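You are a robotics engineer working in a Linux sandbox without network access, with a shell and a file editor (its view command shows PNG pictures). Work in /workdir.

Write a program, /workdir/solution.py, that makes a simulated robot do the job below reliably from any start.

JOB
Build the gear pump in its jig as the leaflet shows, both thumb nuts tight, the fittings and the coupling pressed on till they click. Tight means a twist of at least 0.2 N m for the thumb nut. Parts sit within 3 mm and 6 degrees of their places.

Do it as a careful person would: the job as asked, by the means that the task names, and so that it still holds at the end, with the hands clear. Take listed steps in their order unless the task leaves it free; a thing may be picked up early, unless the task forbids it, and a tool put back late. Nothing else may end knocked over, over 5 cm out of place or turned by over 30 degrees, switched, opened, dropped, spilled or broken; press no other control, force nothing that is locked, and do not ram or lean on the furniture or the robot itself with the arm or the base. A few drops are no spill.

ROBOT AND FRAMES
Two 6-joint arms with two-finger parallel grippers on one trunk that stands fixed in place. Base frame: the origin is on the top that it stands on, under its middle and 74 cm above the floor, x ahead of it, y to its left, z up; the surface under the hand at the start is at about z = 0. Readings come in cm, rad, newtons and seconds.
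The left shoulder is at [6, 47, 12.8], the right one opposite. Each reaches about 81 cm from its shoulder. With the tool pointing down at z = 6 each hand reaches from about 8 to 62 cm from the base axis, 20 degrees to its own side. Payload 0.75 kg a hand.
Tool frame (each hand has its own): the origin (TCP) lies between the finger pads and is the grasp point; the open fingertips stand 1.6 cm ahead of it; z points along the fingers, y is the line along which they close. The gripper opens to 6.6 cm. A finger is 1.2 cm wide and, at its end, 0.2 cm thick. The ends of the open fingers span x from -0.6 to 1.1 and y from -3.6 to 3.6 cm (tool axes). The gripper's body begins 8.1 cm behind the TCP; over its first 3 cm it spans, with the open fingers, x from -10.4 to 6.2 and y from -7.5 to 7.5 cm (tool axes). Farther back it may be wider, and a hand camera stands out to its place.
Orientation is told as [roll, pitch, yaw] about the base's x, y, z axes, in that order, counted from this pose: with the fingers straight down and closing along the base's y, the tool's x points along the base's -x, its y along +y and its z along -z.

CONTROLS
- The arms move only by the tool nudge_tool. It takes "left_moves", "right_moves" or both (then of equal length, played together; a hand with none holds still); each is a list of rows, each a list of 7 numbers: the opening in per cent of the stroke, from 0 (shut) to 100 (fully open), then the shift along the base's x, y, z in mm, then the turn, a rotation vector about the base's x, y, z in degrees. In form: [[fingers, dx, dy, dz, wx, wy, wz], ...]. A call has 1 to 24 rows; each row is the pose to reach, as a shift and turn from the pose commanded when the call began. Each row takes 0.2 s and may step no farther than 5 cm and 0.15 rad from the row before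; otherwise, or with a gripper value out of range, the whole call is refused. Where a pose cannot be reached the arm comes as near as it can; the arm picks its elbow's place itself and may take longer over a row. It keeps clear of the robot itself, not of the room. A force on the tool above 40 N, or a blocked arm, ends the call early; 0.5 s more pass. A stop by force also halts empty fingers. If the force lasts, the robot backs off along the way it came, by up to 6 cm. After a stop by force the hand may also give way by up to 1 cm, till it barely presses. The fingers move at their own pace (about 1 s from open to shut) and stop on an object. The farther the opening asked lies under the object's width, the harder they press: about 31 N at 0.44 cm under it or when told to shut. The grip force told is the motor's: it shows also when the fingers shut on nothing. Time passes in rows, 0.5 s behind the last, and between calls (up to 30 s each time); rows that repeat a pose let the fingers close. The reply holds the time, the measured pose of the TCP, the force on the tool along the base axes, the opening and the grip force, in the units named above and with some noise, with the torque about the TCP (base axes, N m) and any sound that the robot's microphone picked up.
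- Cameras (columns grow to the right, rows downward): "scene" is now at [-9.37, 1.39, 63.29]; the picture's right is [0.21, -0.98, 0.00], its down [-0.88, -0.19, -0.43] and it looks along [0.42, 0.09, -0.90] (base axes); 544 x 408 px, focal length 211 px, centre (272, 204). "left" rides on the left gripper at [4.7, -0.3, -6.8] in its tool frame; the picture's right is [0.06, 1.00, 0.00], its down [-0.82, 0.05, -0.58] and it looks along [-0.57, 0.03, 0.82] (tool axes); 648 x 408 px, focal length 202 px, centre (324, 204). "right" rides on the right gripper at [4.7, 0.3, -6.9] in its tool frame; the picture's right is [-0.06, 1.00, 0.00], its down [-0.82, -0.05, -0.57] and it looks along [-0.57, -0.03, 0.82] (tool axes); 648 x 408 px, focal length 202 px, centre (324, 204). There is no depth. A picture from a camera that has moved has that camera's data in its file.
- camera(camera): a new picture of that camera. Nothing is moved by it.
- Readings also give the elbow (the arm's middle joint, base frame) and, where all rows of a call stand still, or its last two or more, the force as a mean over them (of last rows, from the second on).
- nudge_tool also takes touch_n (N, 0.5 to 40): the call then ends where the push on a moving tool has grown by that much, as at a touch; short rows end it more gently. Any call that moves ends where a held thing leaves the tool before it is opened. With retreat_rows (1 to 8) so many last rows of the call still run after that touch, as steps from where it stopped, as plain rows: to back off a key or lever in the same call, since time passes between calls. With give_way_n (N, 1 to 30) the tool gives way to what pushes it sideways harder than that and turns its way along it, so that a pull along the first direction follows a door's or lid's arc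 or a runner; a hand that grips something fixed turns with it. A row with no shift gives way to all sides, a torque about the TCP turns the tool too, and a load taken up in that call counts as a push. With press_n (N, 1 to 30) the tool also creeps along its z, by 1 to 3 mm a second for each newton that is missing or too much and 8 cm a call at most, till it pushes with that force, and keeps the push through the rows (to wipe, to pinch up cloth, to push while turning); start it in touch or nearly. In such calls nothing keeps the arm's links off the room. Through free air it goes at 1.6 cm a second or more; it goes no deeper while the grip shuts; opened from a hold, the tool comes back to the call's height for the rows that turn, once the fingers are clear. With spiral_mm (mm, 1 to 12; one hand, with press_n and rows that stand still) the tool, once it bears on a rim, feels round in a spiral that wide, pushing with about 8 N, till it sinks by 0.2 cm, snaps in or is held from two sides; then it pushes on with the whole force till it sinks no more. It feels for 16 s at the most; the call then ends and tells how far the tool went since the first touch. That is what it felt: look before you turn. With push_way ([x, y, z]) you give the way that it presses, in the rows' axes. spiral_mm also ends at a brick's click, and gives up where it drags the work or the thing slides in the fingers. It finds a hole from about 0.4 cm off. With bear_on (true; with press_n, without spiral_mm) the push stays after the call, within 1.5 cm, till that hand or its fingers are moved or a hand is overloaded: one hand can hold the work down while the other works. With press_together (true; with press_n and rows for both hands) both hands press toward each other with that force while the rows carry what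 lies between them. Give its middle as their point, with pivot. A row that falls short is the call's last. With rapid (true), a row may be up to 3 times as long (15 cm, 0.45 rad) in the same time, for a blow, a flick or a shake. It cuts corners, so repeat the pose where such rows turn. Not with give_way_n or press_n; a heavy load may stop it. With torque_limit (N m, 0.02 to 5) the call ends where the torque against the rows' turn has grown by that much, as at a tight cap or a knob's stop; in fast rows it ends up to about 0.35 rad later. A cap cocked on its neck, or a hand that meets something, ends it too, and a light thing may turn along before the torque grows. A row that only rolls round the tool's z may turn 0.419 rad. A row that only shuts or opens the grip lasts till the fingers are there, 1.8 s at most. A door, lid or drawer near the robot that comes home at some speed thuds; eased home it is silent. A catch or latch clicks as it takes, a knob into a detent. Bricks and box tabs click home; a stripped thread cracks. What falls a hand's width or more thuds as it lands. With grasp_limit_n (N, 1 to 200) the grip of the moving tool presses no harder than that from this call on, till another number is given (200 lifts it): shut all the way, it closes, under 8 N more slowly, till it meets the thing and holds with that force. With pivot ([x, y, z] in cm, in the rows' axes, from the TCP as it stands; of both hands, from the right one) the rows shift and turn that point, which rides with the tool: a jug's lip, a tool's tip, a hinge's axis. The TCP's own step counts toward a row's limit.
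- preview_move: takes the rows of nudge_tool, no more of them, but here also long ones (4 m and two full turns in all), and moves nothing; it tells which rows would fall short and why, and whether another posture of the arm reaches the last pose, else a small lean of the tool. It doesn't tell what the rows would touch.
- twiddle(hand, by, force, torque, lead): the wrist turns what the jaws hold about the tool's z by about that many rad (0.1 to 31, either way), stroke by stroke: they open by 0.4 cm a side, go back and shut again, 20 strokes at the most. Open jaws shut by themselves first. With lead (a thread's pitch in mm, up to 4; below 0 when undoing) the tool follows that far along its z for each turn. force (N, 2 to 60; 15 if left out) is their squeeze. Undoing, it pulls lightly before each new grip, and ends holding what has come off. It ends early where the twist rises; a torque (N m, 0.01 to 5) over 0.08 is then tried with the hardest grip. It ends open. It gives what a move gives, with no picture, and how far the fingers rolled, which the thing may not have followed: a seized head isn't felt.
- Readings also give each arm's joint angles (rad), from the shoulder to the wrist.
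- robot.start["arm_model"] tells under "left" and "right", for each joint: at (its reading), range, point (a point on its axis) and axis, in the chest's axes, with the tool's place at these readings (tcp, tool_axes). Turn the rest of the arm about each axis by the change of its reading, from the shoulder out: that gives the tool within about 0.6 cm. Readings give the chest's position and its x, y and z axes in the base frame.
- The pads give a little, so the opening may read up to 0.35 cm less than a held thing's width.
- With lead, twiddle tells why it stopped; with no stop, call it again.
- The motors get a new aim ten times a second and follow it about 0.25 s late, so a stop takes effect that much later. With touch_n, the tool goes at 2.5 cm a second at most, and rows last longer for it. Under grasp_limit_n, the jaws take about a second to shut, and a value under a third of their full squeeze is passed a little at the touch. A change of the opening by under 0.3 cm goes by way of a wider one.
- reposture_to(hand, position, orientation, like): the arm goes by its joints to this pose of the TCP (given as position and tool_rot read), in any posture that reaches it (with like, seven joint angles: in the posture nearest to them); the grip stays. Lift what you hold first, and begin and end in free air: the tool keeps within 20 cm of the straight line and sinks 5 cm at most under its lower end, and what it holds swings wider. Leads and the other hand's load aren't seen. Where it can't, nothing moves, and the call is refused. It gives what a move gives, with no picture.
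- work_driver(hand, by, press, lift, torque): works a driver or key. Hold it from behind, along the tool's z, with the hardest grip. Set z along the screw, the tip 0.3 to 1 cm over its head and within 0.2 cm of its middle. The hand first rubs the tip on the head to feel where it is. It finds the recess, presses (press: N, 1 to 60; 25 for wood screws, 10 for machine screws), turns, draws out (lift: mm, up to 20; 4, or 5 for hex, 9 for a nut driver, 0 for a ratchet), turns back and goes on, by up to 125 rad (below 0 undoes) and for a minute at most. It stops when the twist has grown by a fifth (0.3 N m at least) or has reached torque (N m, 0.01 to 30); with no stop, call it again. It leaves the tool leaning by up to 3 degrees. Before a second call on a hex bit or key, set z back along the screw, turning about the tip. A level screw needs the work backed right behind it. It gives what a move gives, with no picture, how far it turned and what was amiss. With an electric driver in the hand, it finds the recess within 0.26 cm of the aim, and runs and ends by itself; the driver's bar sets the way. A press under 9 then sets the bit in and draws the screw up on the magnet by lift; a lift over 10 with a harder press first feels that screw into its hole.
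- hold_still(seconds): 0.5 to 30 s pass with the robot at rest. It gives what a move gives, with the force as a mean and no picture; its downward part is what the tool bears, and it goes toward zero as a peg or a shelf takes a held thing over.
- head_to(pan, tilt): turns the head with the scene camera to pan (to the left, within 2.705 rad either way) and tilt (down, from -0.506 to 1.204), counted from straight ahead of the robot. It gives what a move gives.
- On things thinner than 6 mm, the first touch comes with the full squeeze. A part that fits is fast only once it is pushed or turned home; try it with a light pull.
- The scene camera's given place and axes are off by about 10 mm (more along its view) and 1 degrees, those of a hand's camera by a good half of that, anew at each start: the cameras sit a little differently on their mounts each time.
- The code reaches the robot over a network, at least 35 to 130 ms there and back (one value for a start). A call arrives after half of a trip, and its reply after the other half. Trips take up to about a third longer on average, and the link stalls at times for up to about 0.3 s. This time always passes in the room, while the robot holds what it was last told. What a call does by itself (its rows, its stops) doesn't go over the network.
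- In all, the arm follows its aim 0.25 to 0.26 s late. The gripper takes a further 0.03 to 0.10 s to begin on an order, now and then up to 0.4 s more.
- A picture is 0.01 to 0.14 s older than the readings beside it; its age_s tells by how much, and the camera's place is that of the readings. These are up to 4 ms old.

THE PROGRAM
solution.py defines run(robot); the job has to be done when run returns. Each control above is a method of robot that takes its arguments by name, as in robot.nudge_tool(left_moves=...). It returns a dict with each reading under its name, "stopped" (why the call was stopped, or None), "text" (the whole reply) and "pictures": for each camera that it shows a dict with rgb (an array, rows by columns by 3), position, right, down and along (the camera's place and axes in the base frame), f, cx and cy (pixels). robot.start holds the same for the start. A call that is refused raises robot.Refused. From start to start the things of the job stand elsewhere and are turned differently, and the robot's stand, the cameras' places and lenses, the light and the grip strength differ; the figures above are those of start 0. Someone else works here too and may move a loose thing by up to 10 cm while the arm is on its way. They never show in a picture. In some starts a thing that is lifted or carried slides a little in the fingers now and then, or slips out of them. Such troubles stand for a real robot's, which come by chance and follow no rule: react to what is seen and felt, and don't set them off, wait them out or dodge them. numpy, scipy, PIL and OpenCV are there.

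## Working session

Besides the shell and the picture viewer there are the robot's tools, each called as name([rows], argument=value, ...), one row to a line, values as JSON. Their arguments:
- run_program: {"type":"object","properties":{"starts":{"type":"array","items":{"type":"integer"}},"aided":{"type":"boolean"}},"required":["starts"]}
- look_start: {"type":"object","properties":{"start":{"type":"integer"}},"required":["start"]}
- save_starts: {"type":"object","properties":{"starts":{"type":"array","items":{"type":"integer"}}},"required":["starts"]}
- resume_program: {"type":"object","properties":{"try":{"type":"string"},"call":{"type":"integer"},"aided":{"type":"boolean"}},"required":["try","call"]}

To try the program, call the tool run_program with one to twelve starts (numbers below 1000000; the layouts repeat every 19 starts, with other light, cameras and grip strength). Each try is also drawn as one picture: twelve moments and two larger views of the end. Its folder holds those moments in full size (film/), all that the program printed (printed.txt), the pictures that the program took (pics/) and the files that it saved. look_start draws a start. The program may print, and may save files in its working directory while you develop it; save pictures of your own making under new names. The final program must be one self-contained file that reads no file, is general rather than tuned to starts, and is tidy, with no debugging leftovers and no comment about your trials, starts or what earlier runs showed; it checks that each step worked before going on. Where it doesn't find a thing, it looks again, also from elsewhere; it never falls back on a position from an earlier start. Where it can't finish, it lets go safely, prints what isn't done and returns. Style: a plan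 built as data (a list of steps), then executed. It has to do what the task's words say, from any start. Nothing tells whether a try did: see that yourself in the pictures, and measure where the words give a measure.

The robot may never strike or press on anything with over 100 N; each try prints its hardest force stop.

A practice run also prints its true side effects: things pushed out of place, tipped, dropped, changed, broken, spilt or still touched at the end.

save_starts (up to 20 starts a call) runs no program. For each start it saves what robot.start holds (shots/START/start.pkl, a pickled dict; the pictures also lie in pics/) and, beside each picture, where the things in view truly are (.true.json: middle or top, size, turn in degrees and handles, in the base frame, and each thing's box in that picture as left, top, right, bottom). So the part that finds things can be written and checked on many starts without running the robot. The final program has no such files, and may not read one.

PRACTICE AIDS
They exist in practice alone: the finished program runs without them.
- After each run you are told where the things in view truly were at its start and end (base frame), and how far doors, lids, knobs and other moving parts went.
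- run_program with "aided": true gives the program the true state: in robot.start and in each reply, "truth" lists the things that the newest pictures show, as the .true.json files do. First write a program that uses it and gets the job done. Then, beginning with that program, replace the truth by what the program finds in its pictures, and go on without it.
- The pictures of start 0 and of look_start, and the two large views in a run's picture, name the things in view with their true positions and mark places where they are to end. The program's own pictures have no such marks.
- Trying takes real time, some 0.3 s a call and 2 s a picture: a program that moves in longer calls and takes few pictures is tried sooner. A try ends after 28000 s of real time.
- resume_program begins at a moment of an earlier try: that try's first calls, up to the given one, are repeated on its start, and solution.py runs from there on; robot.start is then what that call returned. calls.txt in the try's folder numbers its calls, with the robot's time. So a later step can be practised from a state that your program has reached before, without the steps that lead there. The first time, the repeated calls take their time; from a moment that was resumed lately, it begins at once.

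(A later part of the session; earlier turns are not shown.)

run_program(starts=[112,113,114,115,116,117,118,119,120,121])

```text
start 112: the program ran to its end; ended at 1334 s after 897 calls; force stops 0; side effects: none; picture: runs/048_start112/film.png
truly, at the start (base frame, cm): idler axle middle [29.0, -2.5, 1.9], turned -28.0 degrees; drive gear middle [18.7, -22.6, 3.1], turned -12.0 degrees; idler gear middle [39.3, -22.3, 0.7], turned -129.0 degrees; gear housing middle [36.5, 20.3, 0.8], turned 79.0 degrees; pump cover middle [47.4, 13.5, 0.6], turned 74.0 degrees; flanged bush middle [27.3, -40.3, 1.0], turned -73.0 degrees; small washer middle [23.7, -7.2, 1.4], turned -90.0 degrees; small washer middle [23.7, -12.4, 1.4], turned -90.0 degrees; inlet fitting middle [45.2, -1.1, 1.6], turned 70.0 degrees; outlet fitting middle [37.7, -36.4, 1.6], turned 151.0 degrees; thumb nut middle [49.3, 2.7, 1.2], turned 165.0 degrees; thumb nut middle [49.5, -17.5, 1.2], turned -114.0 degrees; drive coupling middle [33.0, -21.7, 1.5], turned 100.0 degrees; pump base middle [36.5, -6.0, 3.8], turned -90.0 degrees; ribbed rest middle [23.7, -9.8, 0.6], turned -90.0 degrees; fitting block middle [26.0, -28.5, 0.9], turned -90.0 degrees
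truly, at the end (base frame, cm): dowel middle [38.1, -9.9, 3.6], turned 79.0 degrees; idler axle middle [36.5, -7.5, 3.7], turned -19.0 degrees; drive gear middle [36.6, -4.4, 5.0], turned -31.0 degrees; gear housing middle [36.5, -6.0, 3.8], turned -90.0 degrees; pump cover middle [36.6, -6.0, 5.1], turned -90.0 degrees; flanged bush middle [36.6, -4.4, 5.7], turned -30.0 degrees; small washer middle [36.5, -11.4, 5.8], turned -27.0 degrees; inlet fitting middle [34.8, -5.9, 6.4], turned -96.0 degrees; outlet fitting middle [38.4, -6.0, 6.4], turned 91.0 degrees; thumb nut middle [36.5, -11.3, 7.2], turned -30.0 degrees; thumb nut middle [36.5, -0.5, 7.2], turned 132.0 degrees; drive coupling middle [36.6, -4.4, 8.4], turned 145.0 degrees; fitting block middle [26.0, -28.5, 0.9], turned -90.0 degrees; pump carton middle [65.5, -51.0, 5.5], turned -95.0 degrees
The pump is built.

start 113: the program ran to its end; ended at 1195 s after 786 calls; force stops 0; side effects: none; picture: runs/048_start113/film.png
truly, at the start (base frame, cm): dowel middle [18.3, 22.7, 2.3], turned -92.0 degrees; dowel middle [18.1, 18.7, 2.3], turned -92.0 degrees; idler axle middle [17.3, 4.6, 1.9], turned -154.0 degrees; drive gear middle [46.8, 5.5, 3.1], turned 18.0 degrees; idler gear middle [46.8, -4.4, 0.7], turned -43.0 degrees; gear housing middle [37.9, 19.8, 0.8], turned -97.0 degrees; pump cover middle [46.5, 17.4, 0.6], turned -87.0 degrees; flanged bush middle [34.5, 7.7, 1.0], turned 89.0 degrees; small washer middle [22.8, 3.3, 1.4], turned -95.0 degrees; small washer middle [22.3, -1.9, 1.4], turned -95.0 degrees; inlet fitting middle [49.3, -33.0, 1.6], turned -165.0 degrees; outlet fitting middle [37.4, -36.6, 1.6], turned 80.0 degrees; thumb nut middle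 [18.3, -18.9, 1.2], turned -143.0 degrees; thumb nut middle [44.2, -21.8, 1.2], turned -149.0 degrees; drive coupling middle [33.1, -30.3, 1.5], turned -92.0 degrees; pump base middle [36.5, -6.0, 3.8], turned -90.0 degrees
truly, at the end (base frame, cm): gear housing middle [36.6, -6.0, 3.8], turned -90.0 degrees; pump cover middle [36.5, -6.0, 5.1], turned -90.0 degrees; flanged bush middle [36.5, -4.5, 5.7], turned 73.0 degrees; small washer middle [36.5, -0.6, 5.8], turned 35.0 degrees; inlet fitting middle [34.7, -6.0, 6.4], turned -134.0 degrees; thumb nut middle [36.5, -11.3, 7.2], turned 42.0 degrees; thumb nut middle [36.5, -0.5, 7.2], turned -130.0 degrees; drive coupling middle [36.5, -4.5, 8.4], turned -33.0 degrees; fitting block middle [26.0, -28.5, 0.9], turned -90.0 degrees; pump carton middle [65.5, -51.0, 5.5], turned -95.0 degrees; shaft block middle [17.9, 16.4, 0.9], turned -92.0 degrees
Fitting the idler gear: the idler gear has left the fingers.
The pump is built.

start 114: the program ran to its end; ended at 1345 s after 879 calls; force stops 0; side effects: none; picture: runs/048_start114/film.png
truly, at the start (base frame, cm): idler axle middle [21.0, 7.7, 1.4], turned -87.0 degrees; drive gear middle [36.7, 4.3, 3.1], turned -93.0 degrees; idler gear middle [2.2, -13.2, 0.7], turned -126.0 degrees; gear housing middle [23.9, 28.2, 0.8], turned -60.0 degrees; pump cover middle [39.7, 25.9, 0.6], turned 114.0 degrees; flanged bush middle [35.5, -23.6, 1.0], turned 72.0 degrees; small washer middle [13.2, -2.6, 1.4], turned -114.0 degrees; small washer middle [11.1, -7.3, 1.4], turned -114.0 degrees; inlet fitting middle [31.4, -1.4, 2.4], turned 0.0 degrees; outlet fitting middle [13.7, 7.0, 1.6], turned -160.0 degrees; thumb nut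 middle [11.1, -29.9, 1.2], turned -27.0 degrees; thumb nut middle [35.5, -8.7, 1.2], turned -40.0 degrees; drive coupling middle [36.1, -1.5, 1.5], turned 149.0 degrees; pump leaflet middle [51.9, -5.9, 13.3], turned -88.0 degrees; pump base middle [26.5, 4.0, 3.8], turned -90.0 degrees; fitting block middle [16.0, -18.5, 0.9], turned -90.0 degrees
truly, at the end (base frame, cm): dowel middle [28.1, 0.0, 3.6], turned 11.0 degrees; dowel middle [28.1, 7.8, 3.6], turned -94.0 degrees; gear housing middle [26.5, 3.9, 3.8], turned -90.0 degrees; pump cover middle [26.5, 3.9, 5.1], turned -90.0 degrees; flanged bush middle [26.5, 5.5, 5.7], turned -108.0 degrees; small washer middle [26.5, -1.5, 5.8], turned -158.0 degrees; inlet fitting middle [24.7, 3.9, 6.4], turned 47.0 degrees; outlet fitting middle [28.3, 3.9, 6.4], turned -127.0 degrees; thumb nut middle [26.5, -1.4, 7.2], turned -168.0 degrees; thumb nut middle [26.5, 9.4, 7.2], turned -137.0 degrees; drive coupling middle [26.5, 5.4, 8.4], turned -104.0 degrees; pump carton middle [55.5, -41.0, 5.5], turned -95.0 degrees; fitting block middle [16.0, -18.5, 0.9], turned -90.0 degrees; shaft block middle [8.1, 22.4, 0.9], turned -118.0 degrees
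Fitting the bush: the bush is not where it was.
The pump is built.

start 115: the program ran to its end; ended at 1186 s after 782 calls; force stops 0; side effects: none; picture: runs/048_start115/film.png
truly, at the start (base frame, cm): dowel middle [21.8, 31.3, 2.3], turned -79.0 degrees; dowel middle [22.6, 27.3, 2.3], turned -79.0 degrees; idler axle middle [11.6, -1.2, 1.9], turned 83.0 degrees; drive gear middle [24.5, 41.2, 3.1], turned 176.0 degrees; idler gear middle [44.5, 33.7, 0.7], turned 118.0 degrees; gear housing middle [3.5, 16.1, 0.8], turned -135.0 degrees; pump cover middle [38.4, 19.7, 0.6], turned -92.0 degrees; flanged bush middle [30.9, 16.3, 1.0], turned -149.0 degrees; small washer middle [20.4, 0.6, 1.4], turned -84.0 degrees; small washer middle [20.9, -4.6, 1.4], turned -84.0 degrees; inlet fitting middle [17.5, 10.9, 1.6], turned -36.0 degrees; outlet fitting middle [13.7, 2.3, 1.6], turned 150.0 degrees; thumb nut middle [42.7, -18.7, 1.2], turned -67.0 degrees; thumb nut middle [28.6, -32.9, 1.2], turned -136.0 degrees; drive coupling middle [17.8, -37.6, 1.5], turned -44.0 degrees; pump base middle [31.5, -1.0, 3.8], turned -90.0 degrees
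truly, at the end (base frame, cm): dowel middle [33.1, -4.9, 3.6], turned 56.0 degrees; dowel middle [33.1, 2.9, 3.6], turned -79.0 degrees; idler axle middle [31.5, -2.5, 3.7], turned 113.0 degrees; drive gear middle [31.5, 0.5, 5.0], turned 120.0 degrees; gear housing middle [31.5, -1.1, 3.8], turned -90.0 degrees; pump cover middle [31.5, -1.1, 5.1], turned -90.0 degrees; flanged bush middle [31.5, 0.5, 5.7], turned -172.0 degrees; small washer middle [31.5, -6.4, 5.8], turned -31.0 degrees; inlet fitting middle [29.7, -1.1, 6.4], turned -98.0 degrees; outlet fitting middle [33.3, -1.1, 6.4], turned -150.0 degrees; thumb nut middle [31.5, 4.4, 7.2], turned -128.0 degrees; thumb nut middle [31.5, -6.4, 7.2], turned 109.0 degrees; drive coupling middle [31.5, 0.5, 8.4], turned 15.0 degrees; shaft block middle [23.0, 25.0, 0.9], turned -79.0 degrees; pump carton middle [60.5, -46.0, 5.5], turned -95.0 degrees; fitting block middle [21.0, -23.5, 0.9], turned -90.0 degrees
Fitting the bush: the bush is not where it was.
The pump is built.

start 116: the program ran to its end; ended at 1197 s after 831 calls; force stops 0; side effects: none; picture: runs/048_start116/film.png
truly, at the start (base frame, cm): dowel middle [23.5, 20.5, 2.3], turned -76.0 degrees; dowel middle [24.4, 16.6, 2.3], turned -76.0 degrees; idler axle middle [27.3, 30.3, 1.9], turned -8.0 degrees; drive gear middle [47.5, -16.6, 3.1], turned 14.0 degrees; idler gear middle [24.9, 0.9, 0.7], turned -126.0 degrees; gear housing middle [35.3, 19.4, 0.8], turned -97.0 degrees; pump cover middle [45.0, 16.8, 0.6], turned -101.0 degrees; flanged bush middle [29.8, -12.6, 1.0], turned -150.0 degrees; small washer middle [25.0, -7.4, 1.4], turned -90.0 degrees; small washer middle [25.0, -12.6, 1.4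], turned -90.0 degrees; inlet fitting middle [19.3, -2.6, 1.6], turned 159.0 degrees; outlet fitting middle [31.9, -40.0, 1.6], turned 93.0 degrees; thumb nut middle [49.5, -5.3, 1.2], turned -146.0 degrees; thumb nut middle [12.9, -34.7, 1.2], turned -157.0 degrees; drive coupling middle [34.4, -44.7, 1.5], turned 168.0 degrees; pump base middle [36.5, -6.0, 3.8], turned -90.0 degrees
truly, at the end (base frame, cm): dowel middle [38.1, -9.9, 3.6], turned 33.0 degrees; dowel middle [38.2, -2.1, 3.6], turned -56.0 degrees; idler axle middle [36.5, -7.5, 3.7], turned 85.0 degrees; drive gear middle [36.5, -4.5, 5.0], turned 29.0 degrees; gear housing middle [36.6, -6.0, 3.8], turned -90.0 degrees; pump cover middle [36.6, -6.0, 5.1], turned -90.0 degrees; flanged bush middle [36.6, -4.5, 5.7], turned 88.0 degrees; small washer middle [36.5, -0.5, 5.8], turned 120.0 degrees; small washer middle [36.5, -11.3, 5.8], turned -57.0 degrees; inlet fitting middle [34.8, -6.0, 6.4], turned 127.0 degrees; outlet fitting middle [38.4, -6.0, 6.4], turned 34.0 degrees; thumb nut middle [36.5, -0.6, 7.2], turned 76.0 degrees; thumb nut middle [36.5, -11.4, 7.2], turned 36.0 degrees; drive coupling middle [36.5, -4.4, 8.4], turned -101.0 degrees; fitting block middle [26.0, -28.5, 0.9], turned -90.0 degrees; pump carton middle [65.5, -51.0, 5.5], turned -95.0 degrees
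The pump is built.

start 117: the program ran to its end; ended at 1096 s after 779 calls; force stops 0; side effects: none; picture: runs/048_start117/film.png
truly, at the start (base frame, cm): idler axle middle [24.8, 13.8, 1.9], turned -36.0 degrees; drive gear middle [34.8, 4.9, 3.1], turned -146.0 degrees; idler gear middle [38.7, -2.1, 0.7], turned -150.0 degrees; gear housing middle [34.4, 17.9, 0.8], turned -115.0 degrees; pump cover middle [28.7, 34.3, 0.6], turned 173.0 degrees; flanged bush middle [16.4, -10.7, 1.0], turned -109.0 degrees; small washer middle [13.4, 3.3, 1.4], turned -116.0 degrees; small washer middle [11.1, -1.4, 1.4], turned -116.0 degrees; inlet fitting middle [41.7, 3.0, 1.6], turned 63.0 degrees; outlet fitting middle [9.5, -23.6, 1.6], turned 39.0 degrees; thumb nut middle [38.5, -16.0, 1.2], turned -14.0 degrees; thumb nut middle [41.3, -23.3, 1.2], turned -137.0 degrees; drive coupling middle [25.9, -22.6, 1.5], turned 166.0 degrees; pump carton middle [55.5, -46.0, 5.5], turned -95.0 degrees; shaft block middle [13.7, 25.2, 0.9], turned -67.0 degrees; pump base middle [26.5, -1.0, 3.8], turned -90.0 degrees
truly, at the end (base frame, cm): dowel middle [28.1, -5.0, 3.6], turned 57.0 degrees; dowel middle [28.2, 2.8, 3.6], turned -56.0 degrees; idler axle middle [26.5, -2.6, 3.7], turned -48.0 degrees; drive gear middle [26.6, 0.5, 5.0], turned -152.0 degrees; gear housing middle [26.5, -1.1, 3.8], turned -90.0 degrees; pump cover middle [26.5, -1.0, 5.1], turned -90.0 degrees; flanged bush middle [26.5, 0.5, 5.7], turned -136.0 degrees; small washer middle [26.5, -6.4, 5.8], turned -31.0 degrees; inlet fitting middle [24.7, -1.0, 6.4], turned 106.0 degrees; outlet fitting middle [28.3, -1.0, 6.4], turned 99.0 degrees; thumb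 nut middle [26.6, 4.4, 7.2], turned -22.0 degrees; thumb nut middle [26.6, -6.4, 7.2], turned 111.0 degrees; drive coupling middle [26.6, 0.5, 8.4], turned -148.0 degrees; pump carton middle [55.5, -46.0, 5.5], turned -95.0 degrees; fitting block middle [16.0, -23.5, 0.9], turned -90.0 degrees; shaft block middle [13.5, 25.4, 0.9], turned -67.0 degrees
The pump is built.

start 118: the program ran to its end; ended at 1876 s after 1170 calls; force stops 0; side effects: none; picture: runs/048_start118/film.png
truly, at the start (base frame, cm): idler axle middle [45.0, -3.2, 1.9], turned 16.0 degrees; drive gear middle [30.1, -5.7, 3.1], turned -9.0 degrees; idler gear middle [15.1, -13.2, 0.7], turned -171.0 degrees; gear housing middle [31.3, 17.1, 0.8], turned -106.0 degrees; pump cover middle [54.3, 24.8, 0.6], turned 17.0 degrees; flanged bush middle [24.9, 3.0, 1.0], turned 44.0 degrees; small washer middle [21.9, -9.6, 1.4], turned -101.0 degrees; small washer middle [20.9, -14.7, 1.4], turned -101.0 degrees; inlet fitting middle [48.5, -34.5, 1.6], turned -124.0 degrees; outlet fitting middle [39.9, -27.6, 1.6], turned -29.0 degrees; thumb nut middle [32.6, -21.6, 1.2], turned 59.0 degrees; thumb nut middle [48.6, 0.7, 1.2], turned -98.0 degrees; drive coupling middle [45.1, -12.2, 1.5], turned -151.0 degrees; pump base middle [36.5, -6.0, 3.8], turned -90.0 degrees; shaft block middle [14.0, 5.1, 0.9], turned -113.0 degrees; ribbed rest middle [21.4, -12.1, 0.6], turned -101.0 degrees
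truly, at the end (base frame, cm): drive gear middle [36.6, -4.4, 5.0], turned 33.0 degrees; gear housing middle [36.6, -6.0, 3.8], turned -90.0 degrees; pump cover middle [36.6, -6.0, 5.1], turned -90.0 degrees; flanged bush middle [36.6, -4.4, 5.7], turned 26.0 degrees; small washer middle [36.6, -0.5, 5.8], turned 126.0 degrees; thumb nut middle [36.6, -11.3, 7.2], turned -71.0 degrees; thumb nut middle [36.6, -0.5, 7.2], turned 166.0 degrees; drive coupling middle [36.6, -4.3, 8.4], turned -98.0 degrees; fitting block middle [26.0, -28.5, 0.9], turned -90.0 degrees; pump carton middle [65.5, -51.0, 5.5], turned -95.0 degrees; ribbed rest middle [21.4, -12.2, 0.6], turned -102.0 degrees
Fitting the drive gear: the drive gear has left the fingers.
Fitting the drive gear: the drive gear was missed by the fingers.
Fitting the drive gear: the drive gear is not where it was.
The pump is built.

start 119: the program ran to its end; ended at 1069 s after 722 calls; force stops 0; side effects: none; picture: runs/048_start119/film.png
truly, at the start (base frame, cm): idler axle middle [1.7, 27.7, 1.9], turned -118.0 degrees; drive gear middle [8.1, 15.8, 3.1], turned -120.0 degrees; idler gear middle [14.8, -0.9, 0.7], turned 93.0 degrees; gear housing middle [39.7, 0.8, 0.8], turned -91.0 degrees; pump cover middle [35.2, 17.8, 0.6], turned -112.0 degrees; flanged bush middle [40.2, -13.7, 1.0], turned -115.0 degrees; small washer middle [11.1, -11.0, 1.4], turned -60.0 degrees; small washer middle [13.7, -15.5, 1.4], turned -60.0 degrees; inlet fitting middle [-3.2, -25.6, 1.6], turned 62.0 degrees; outlet fitting middle [4.0, -31.5, 1.6], turned -107.0 degrees; thumb nut middle [28.5, -22.7, 1.2], turned -51.0 degrees; thumb nut middle [27.7, -38.1, 1.2], turned -139.0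 degrees; drive coupling middle [2.5, -22.0, 1.5], turned 159.0 degrees; pump base middle [26.5, -6.0, 3.8], turned -90.0 degrees; pump leaflet middle [54.7, -8.5, 13.3], turned -90.0 degrees; shaft block middle [20.6, 15.7, 0.9], turned -78.0 degrees
truly, at the end (base frame, cm): dowel middle [28.2, -9.8, 3.6], turned -78.0 degrees; dowel middle [28.1, -2.0, 3.6], turned -56.0 degrees; idler axle middle [26.6, -7.5, 3.7], turned -85.0 degrees; drive gear middle [26.6, -4.5, 5.0], turned 119.0 degrees; gear housing middle [26.6, -6.0, 3.8], turned -89.0 degrees; pump cover middle [26.6, -6.0, 5.1], turned -89.0 degrees; flanged bush middle [26.6, -4.5, 5.7], turned -96.0 degrees; small washer middle [26.5, -0.6, 5.8], turned -26.0 degrees; small washer middle [26.5, -11.4, 5.8], turned -28.0 degrees; inlet fitting middle [24.8, -6.0, 6.4], turned -13.0 degrees; outlet fitting middle [28.4, -6.0, 6.4], turned -60.0 degrees; thumb nut middle [26.6, -0.6, 7.2], turned 172.0 degrees; thumb nut middle [26.6, -11.4, 7.2], turned 106.0 degrees; drive coupling middle [26.6, -4.4, 8.4], turned 144.0 degrees; pump carton middle [55.5, -51.0, 5.5], turned -95.0 degrees; fitting block middle [16.0, -28.5, 0.9], turned -90.0 degrees
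The pump is built.

start 120: the program ran to its end; ended at 865 s after 449 calls; force stops 0; side effects: none; picture: runs/048_start120/film.png
truly, at the start (base frame, cm): idler axle middle [43.6, 6.9, 1.9], turned 132.0 degrees; drive gear middle [11.5, 27.6, 3.1], turned -46.0 degrees; idler gear middle [49.5, 7.1, 0.7], turned -12.0 degrees; gear housing middle [26.3, 15.8, 0.8], turned -62.0 degrees; pump cover middle [45.3, 24.3, 0.6], turned -118.0 degrees; flanged bush middle [35.7, -22.9, 1.0], turned -143.0 degrees; small washer middle [23.7, -13.5, 1.4], turned -64.0 degrees; inlet fitting middle [41.8, -30.2, 1.6], turned -107.0 degrees; outlet fitting middle [26.6, -2.9, 1.6], turned 11.0 degrees; thumb nut middle [43.6, -36.3, 1.2], turned 123.0 degrees; thumb nut middle [49.4, -21.6, 1.2], turned -65.0 degrees; drive coupling middle [48.9, -15.9, 1.5], turned -95.0 degrees; pump base middle [36.5, -6.0, 3.8], turned -90.0 degrees; ribbed rest middle [22.5, -11.2, 0.6], turned -64.0 degrees; fitting block middle [26.0, -28.5, 0.9], turned -90.0 degrees; shaft block middle [16.2, 14.7, 0.9], turned -88.0 degrees
truly, at the end (base frame, cm): dowel middle [38.1, -10.0, 3.6], turned 134.0 degrees; dowel middle [38.1, -2.1, 3.6], turned -61.0 degrees; idler axle middle [36.5, -7.6, 3.7], turned 112.0 degrees; drive gear middle [22.5, -3.2, 1.4], turned -176.0 degrees; idler gear middle [49.5, 7.1, 0.7], turned -12.0 degrees; gear housing middle [26.3, 15.8, 0.8], turned -62.0 degrees; pump cover middle [45.3, 24.3, 0.6], turned -118.0 degrees; flanged bush middle [35.7, -22.9, 1.0], turned -143.0 degrees; outlet fitting middle [26.6, -2.9, 1.6], turned 11.0 degrees; thumb nut middle [43.6, -36.3, 1.2], turned 123.0 degrees; thumb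 nut middle [49.4, -21.6, 1.2], turned -65.0 degrees; drive coupling middle [48.9, -15.9, 1.5], turned -95.0 degrees; fitting block middle [26.0, -28.6, 0.9], turned -90.0 degrees; pump carton middle [65.5, -51.0, 5.5], turned -95.0 degrees; shaft block middle [16.2, 14.9, 0.9], turned -88.0 degrees; ribbed rest middle [22.5, -11.1, 0.6], turned -65.0 degrees
Fitting the drive gear: the drive gear has left the fingers.
Fitting the drive gear: the drive gear is not held as it should be.
Fitting the drive gear: the drive gear was put down without being made out.
Fitting the drive gear: the drive gear has left the fingers.
Fitting the drive gear: the drive gear has left the fingers.
Fitting the drive gear: the drive gear has left the fingers.
Fitting the drive gear: the drive gear was missed by the fingers.
Stopped: the drive gear could not be fitted. Not fitted: drive gear, idler gear, housing, cover, washer, washer, bush, thumb nut, thumb nut, inlet fitting, outlet fitting, coupling.

start 121: the program ran to its end; ended at 1399 s after 900 calls; force stops 0; side effects: none; picture: runs/048_start121/film.png
truly, at the start (base frame, cm): idler axle middle [33.4, 6.9, 1.9], turned -158.0 degrees; drive gear middle [17.9, 29.4, 3.1], turned -101.0 degrees; idler gear middle [1.0, 9.5, 0.7], turned -3.0 degrees; gear housing middle [25.6, 20.6, 0.8], turned -96.0 degrees; pump cover middle [36.4, 16.8, 0.6], turned -120.0 degrees; flanged bush middle [38.2, 1.3, 1.0], turned 98.0 degrees; small washer middle [11.4, -12.6, 1.4], turned -61.0 degrees; small washer middle [13.9, -17.1, 1.4], turned -61.0 degrees; inlet fitting middle [38.2, -24.4, 1.6], turned -168.0 degrees; outlet fitting middle [31.6, -21.4, 1.6], turned 81.0 degrees; thumb nut middle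 [19.2, -39.2, 1.2], turned -169.0 degrees; thumb nut middle [39.0, -13.3, 1.2], turned 30.0 degrees; drive coupling middle [21.9, -21.8, 1.5], turned -61.0 degrees; pump base middle [26.5, -6.0, 3.8], turned -90.0 degrees; pump leaflet middle [54.5, -5.9, 13.3], turned -87.0 degrees; ribbed rest middle [12.7, -14.9, 0.6], turned -61.0 degrees
truly, at the end (base frame, cm): dowel middle [28.1, -2.1, 3.6], turned -59.0 degrees; idler axle middle [26.5, -7.5, 3.7], turned -169.0 degrees; drive gear middle [26.5, -4.5, 5.0], turned 179.0 degrees; gear housing middle [26.5, -6.0, 3.8], turned -90.0 degrees; pump cover middle [26.5, -6.0, 5.1], turned -90.0 degrees; flanged bush middle [26.5, -4.5, 5.7], turned 96.0 degrees; small washer middle [26.5, -0.7, 5.8], turned -28.0 degrees; small washer middle [26.5, -11.4, 5.8], turned -54.0 degrees; inlet fitting middle [24.7, -6.0, 6.4], turned -151.0 degrees; outlet fitting middle [28.3, -6.0, 6.4], turned 171.0 degrees; thumb nut middle [26.5, -11.4, 7.2], turned 23.0 degrees; thumb nut middle [26.5, -0.6, 7.2], turned -100.0 degrees; drive coupling middle [26.5, -4.5, 8.4], turned -13.0 degrees; pump carton middle [55.5, -51.0, 5.5], turned -95.0 degrees; fitting block middle [16.0, -28.5, 0.9], turned -90.0 degrees
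Fitting the housing: the housing has left the fingers.
Fitting the cover: the cover has left the fingers.
Fitting the cover: the cover has left the fingers.
The pump is built.
```

```bash
cd /workdir; cmp solution.py dev/pump.py && echo same; cat dev/inner.py; cat dev/replay.py; ls runs/048_start120 runs/048_start118; ls runs | tail -15
```

```text
same
"""For each run of a batch: the picture taken when the housing has been let go. usage: BATCH starts..."""
import sys,glob,cv2,numpy as np,os,json
batch=sys.argv[1]; ims=[]
no=lambda f:int(os.path.basename(f).split('_')[0])
for k in sys.argv[2:]:
    fs=[f for f in sorted(glob.glob(f'/workdir/runs/{batch}_start{k}/pics/*.png'),key=no) if 'scene' not in f][40:]
    area=[]
    for f in fs:
        im=cv2.imread(f).astype(np.float32); j=json.load(open(f[:-4]+'.json'))
        blue=(im[...,0]>1.9*im[...,2]+8)&(im[...,0]>1.4*im[...,1])
        area.append(blue.sum()*(j['position'][2]>10.5))
    area=np.array(area); held=np.flatnonzero(area>0.55*np.sort(area)[-3])
    i=held[-1]
    for f in fs[i:i+2]:
        im=cv2.resize(cv2.imread(f)[::-1,::-1][70:370,124:524],(400,300)); cv2.putText(im,f'{k}: {no(f)}',(4,18),0,0.6,(0,255,255),2); ims.append(im)
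while len(ims)%4: ims.append(ims[0]*0)
cv2.imwrite('/workdir/tmp/a.png',np.vstack([np.hstack(ims[i:i+4]) for i in range(0,len(ims),4)]))
"""Offline replay of a run's pictures: no motion."""
import sys,os,glob,json; sys.path.insert(0,'/workdir/dev')
from harness import *
class Tape:
    class Refused(Exception): pass
    def __init__(s,run):
        no=int(run.split('start')[1]); s.start=pickle.load(open(f'/workdir/shots/{no}/start.pkl','rb'))
        s.files=sorted(glob.glob(f'/workdir/runs/{run}/pics/*.png'),key=lambda f:int(os.path.basename(f).split('_')[0]))[3:]
        s.k=0; s.n=0; s.now=rig.all_truth(no).values(); s.seen=rig.all_truth(no)
    def pic(s,f):
        p=json.load(open(f[:-4]+'.json')); p['rgb']=cv2.imread(f)[:,:,::-1].copy(); return p
    def seek(s,n): s.k=[int(os.path.basename(f).split('_')[0]) for f in s.files].index(n)
    def camera(s,camera):
        f=s.files[s.k]; s.k+=1; s.n=int(os.path.basename(f).split('_')[0])
        return {'pictures':{camera:s.pic(f)}}
    def side(s): return os.path.basename(s.files[s.k])[:-4].split('_')[1]
    def head_to(s,**k): pass
def begin(run):
    os.makedirs('/workdir/tmp/rp',exist_ok=True); os.chdir('/workdir/tmp/rp')
    rig.LOG=sys.stdout
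    Bench.travel=lambda *a: None
    def look_from(b,arm,joints):
        arm=b.arms[b.robot.side()=='right']; arm.opening=6.6; return arm.look()
    Bench.look_from=look_from
    robot=Tape(run); install(robot); return Builder(robot),robot
if __name__=='__main__':
    b,robot=begin(sys.argv[1]); b.survey()
    for a in b.arms:
        print(a.side,'errors',f(a.errors*np.r_[[57.3]*6,[10]*3,[57.3]*3,[10]*3,[57.3]*3]),'mount',f(gap(a.told_mount,a.mount)*MM))
        for s in b.sightings:
            if s[0] is a: print('   ',f(b.jig_slopes(a,s[1],s[2])[0]*MM),f(origin(a.tool_at(s[1]))))
    print(f(origin(b.jig)))
    open(f'/workdir/tmp/rp/{sys.argv[1]}.pk','wb').write(pickled(b))
runs/048_start118:
calls.txt
film
film.png
pics
printed.txt
solution.py

runs/048_start120:
calls.txt
film
film.png
pics
printed.txt
solution.py
046_start110
047_start102
047_start105
047_start107
047_start109
048_start112
048_start113
048_start114
048_start115
048_start116
048_start117
048_start118
048_start119
048_start120
048_start121
```

View /workdir/runs/048_start120/film.png

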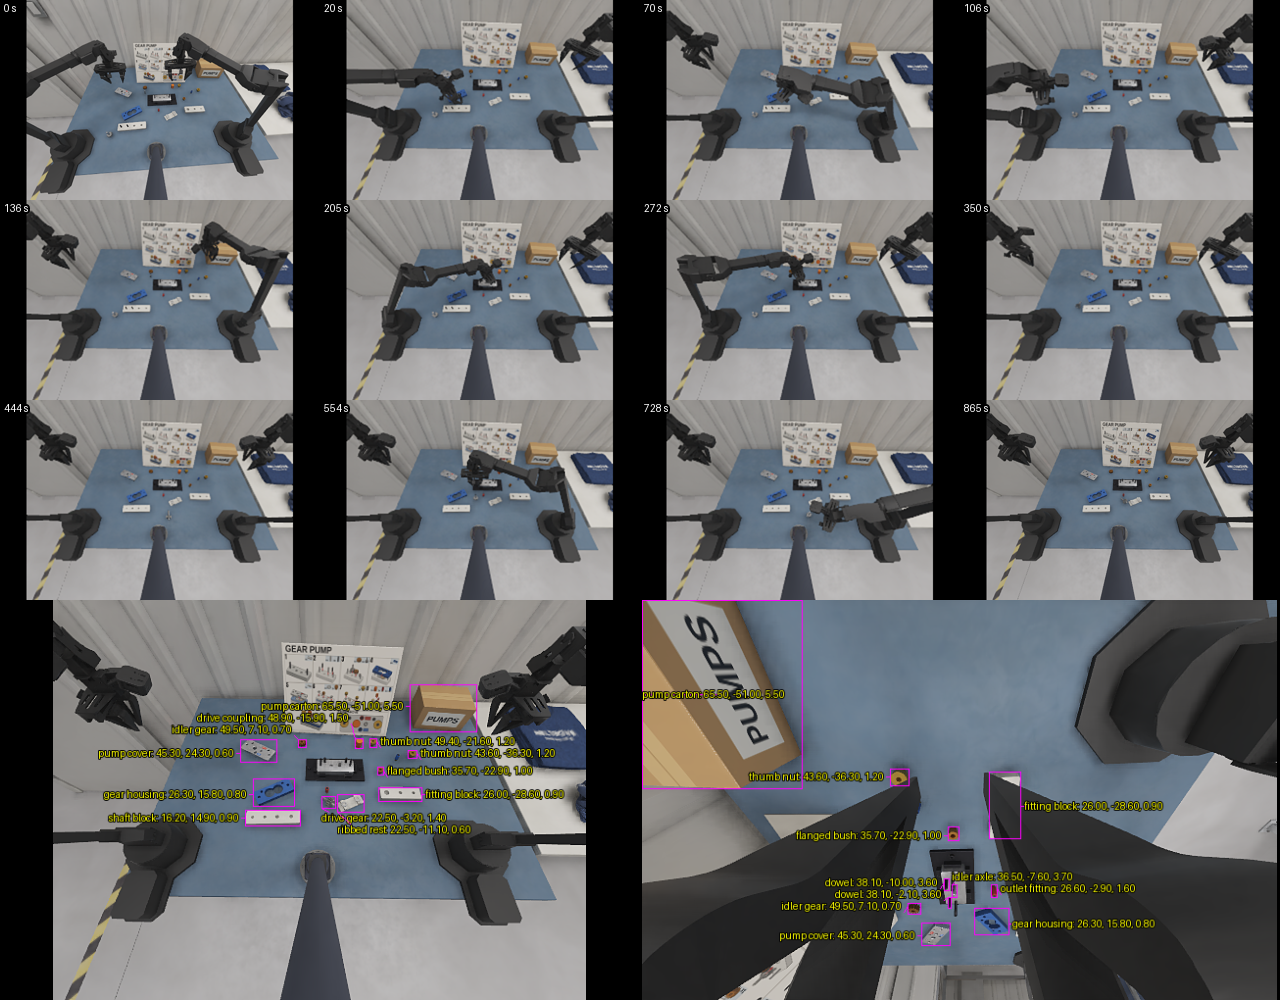

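```bash
cd /workdir; ./py dev/inner.py 048 112 113 114 115 116 117 118 119 121; cp tmp/a.png tmp/inner048.png; cat dev/calls.py dev/pics.py; cat runs/048_start120/printed.txt; sed -n 1,5p runs/048_start120/calls.txt | cut -c1-400
```

```text
"""Compact list of calls with picture names: RUN a-b"""
import sys,glob,os
run=sys.argv[1]; a,b=map(int,sys.argv[2].split('-'))
pics=sorted((int(os.path.basename(f).split('_')[0]),os.path.basename(f)[:-4]) for f in glob.glob(f'/workdir/runs/{run}/pics/*.png'))[3:]
t=0;k=0;out=[]
for l in open(f'/workdir/runs/{run}/calls.txt'):
    w=l.split(); n,tt,name=int(w[0]),float(w[1]),w[3]
    s=f'{tt-t:.1f}'; t=tt
    if name=='camera': s='['+pics[k][1]+']'; k+=1
    elif name!='nudge_tool': s=name[:3].upper()
    if a<=n<=b: out.append((f'\n{n}: ' if n%20==0 or n==a else '')+s)
print(' '.join(out))
"""Contact sheet of a run's pictures: RUN a-b [crop]"""
import sys,glob,cv2,numpy as np,os,json
run=sys.argv[1]; a,b=map(int,sys.argv[2].split('-')); crop=len(sys.argv)>3
fs=[f for f in glob.glob(f'/workdir/runs/{run}/pics/*.png') if a<=int(os.path.basename(f).split('_')[0])<=b]
fs.sort(key=lambda f:int(os.path.basename(f).split('_')[0])); ims=[]
for f in fs[:30]:
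    im=cv2.imread(f)
    if 'scene' not in f:
        im=im[::-1,::-1]
        if crop: im=im[90:330,164:484]
    im=cv2.resize(im,(320,240) if len(fs)>12 else (400,300),interpolation=cv2.INTER_AREA if not crop else cv2.INTER_CUBIC)
    j=json.load(open(f[:-4]+'.json'))
    cv2.putText(im,os.path.basename(f)[:-4]+' '+str(np.round(j.get('position',[0]),0)),(4,14),0,0.45,(0,255,255),1); ims.append(im)
n=5 if len(fs)>12 else 4
while len(ims)%n: ims.append(ims[0]*0)
cv2.imwrite('/workdir/tmp/a.png',np.vstack([np.hstack(ims[i:i+n]) for i in range(0,len(ims),n)])); print(len(fs))
Fitting the drive gear: the drive gear has left the fingers.
Fitting the drive gear: the drive gear is not held as it should be.
Fitting the drive gear: the drive gear was put down without being made out.
Fitting the drive gear: the drive gear has left the fingers.
Fitting the drive gear: the drive gear has left the fingers.
Fitting the drive gear: the drive gear has left the fingers.
Fitting the drive gear: the drive gear was missed by the fingers.
Stopped: the drive gear could not be fitted. Not fitted: drive gear, idler gear, housing, cover, washer, washer, bush, thumb nut, thumb nut, inlet fitting, outlet fitting, coupling.
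1 0.8 s reposture_to
2 3.4 s nudge_tool
3 4.2 s reposture_to
4 7.3 s nudge_tool
5 8.4 s head_to
```

View /workdir/tmp/inner048.png

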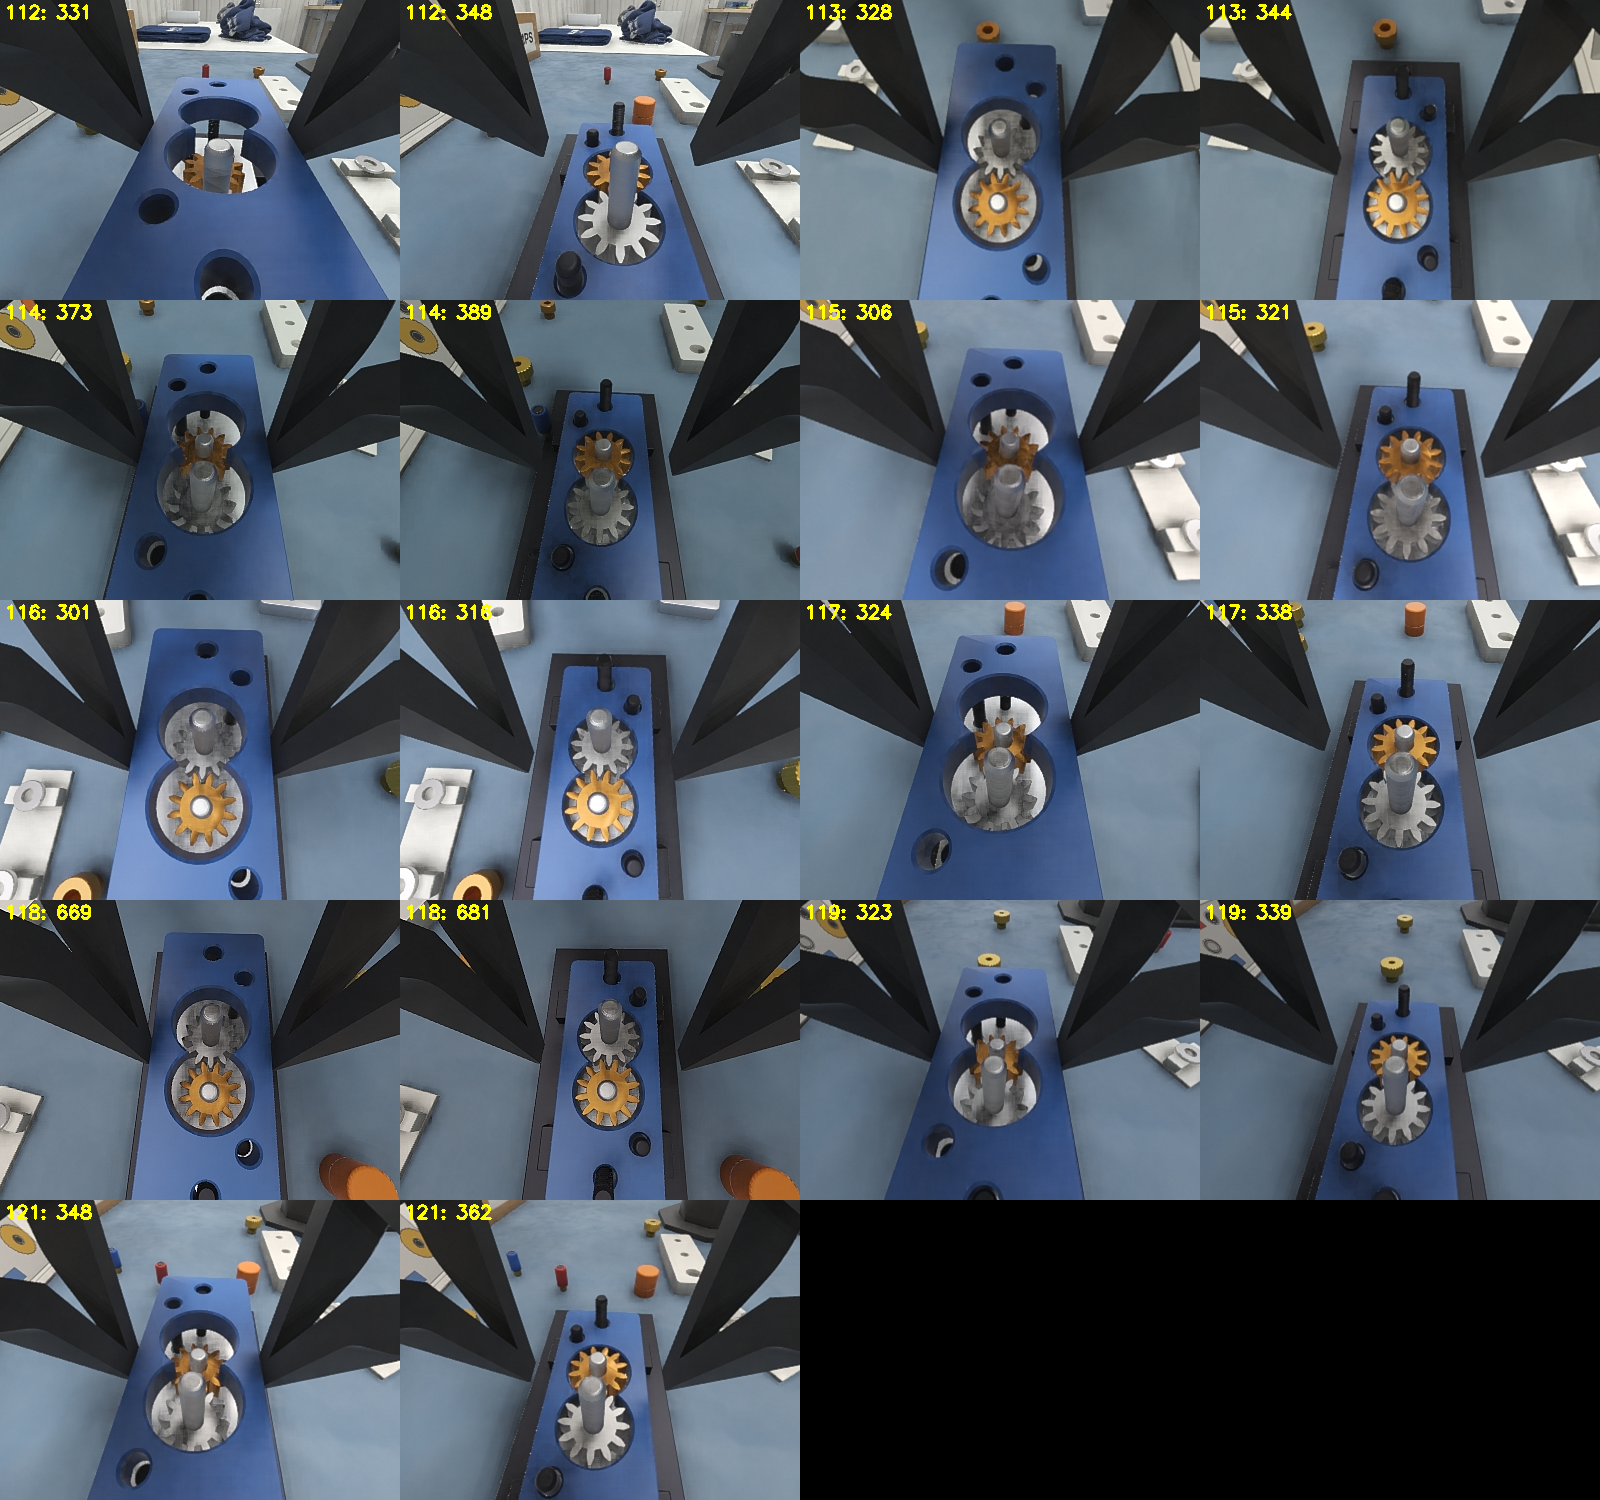

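```bash
cd /workdir; cat > tmp/ends.py <<'E'
import sys,glob,cv2,numpy as np,os
batch=sys.argv[1]; ims=[]
no=lambda f:int(os.path.basename(f).split('_')[0])
for k in sys.argv[2:]:
    fs=[f for f in sorted(glob.glob(f'/workdir/runs/{batch}_start{k}/pics/*.png'),key=no) if 'scene' not in f]
    for f in (fs[-5],fs[-1]):
        im=cv2.resize(cv2.imread(f)[::-1,::-1][70:370,124:524],(400,300)); cv2.putText(im,f'{k}: {no(f)}',(4,18),0,0.6,(0,255,255),2); ims.append(im)
while len(ims)%4: ims.append(ims[0]*0)
cv2.imwrite('/workdir/tmp/ends.png',np.vstack([np.hstack(ims[i:i+4]) for i in range(0,len(ims),4)]))
E
./py tmp/ends.py 048 112 113 114 115 116 117 118 119 121; ./py dev/calls.py 048_start120 170-449
```

```text
170: 1.4 2.0 2.2 1.8 REP 3.0 5.5 3.6 [206_right] 3.9 
180: [208_right] 3.6 [210_right] 14.9 3.0 [214_left] 2.4 [216_left] 2.8 [218_left] 3.0 [220_left] 3.0 5.4 2.8 [225_right] 1.8 [227_right] 10.0 2.8 
200: [230_left] 2.4 [233_left] 2.8 [235_left] 11.9 [237_left] 1.5 1.0 [240_left] 1.9 1.3 1.5 1.3 2.9 [247_left] 1.4 [249_left] 1.4 [251_left] 
220: 1.9 1.4 1.0 0.9 1.0 1.0 1.0 2.1 1.8 11.8 4.7 [264_right] 1.6 1.2 [267_right] 1.5 1.0 1.0 1.0 1.0 
240: 1.4 1.5 5.4 1.2 [277_right] 1.3 [280_right] 1.2 [282_right] 2.1 1.4 1.0 1.0 1.0 1.0 1.0 1.0 1.1 1.6 5.7 
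260: [294_right] 1.6 1.2 [297_right] 1.5 1.0 1.0 1.4 1.0 1.0 1.4 1.4 2.2 [308_right] 3.1 [310_right] 1.4 [312_right] 1.9 1.2 
280: 1.7 [316_right] 1.2 [318_right] 1.4 [320_right] 4.7 [323_right] 1.2 [325_right] 1.4 [327_right] 2.0 1.4 1.0 1.0 1.0 1.0 1.0 1.0 
300: 1.2 1.7 2.6 [339_right] 4.6 [341_right] 2.4 [343_right] 10.2 [346_right] 1.7 1.2 [349_right] 1.6 1.0 1.4 1.4 1.4 2.4 1.4 
320: 1.8 REP 5.4 2.8 [361_right] 4.0 [363_right] 4.0 [366_right] 19.6 1.4 [369_right] 2.6 [371_right] 1.8 [373_right] 2.8 [375_right] 2.8 [378_right] 
340: 2.4 [380_right] 9.6 [382_right] 3.2 [384_right] 5.3 [386_right] 13.4 [389_right] 4.1 [391_right] 2.7 [393_right] 17.1 [395_right] 1.4 1.2 [398_right] 1.7 
360: 1.4 1.2 1.4 5.5 0.9 [406_right] 1.4 [408_right] 1.2 [410_right] 1.9 1.4 1.0 1.0 1.0 1.0 1.2 2.0 3.1 [420_right] 
380: 2.1 1.2 [423_right] 1.5 1.3 1.4 1.4 1.6 1.8 3.6 [431_right] 4.0 [434_right] 4.2 [436_right] 9.8 [438_right] 5.7 1.8 1.2 
400: [442_right] 1.5 1.3 1.4 1.4 2.1 1.2 1.8 REP 2.8 [452_right] 4.6 [455_right] 4.0 [457_right] 16.6 [459_right] 3.4 [461_right] 2.4 
420: [463_right] 1.2 [465_right] 1.9 [467_right] 1.9 [469_right] 9.8 2.8 [473_right] 3.5 [475_right] 4.9 [477_right] 19.2 2.4 [480_right] 1.5 1.2 [483_right] 
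440: 1.7 0.9 1.1 1.5 1.0 1.0 1.2 1.5 1.6 4.6
```

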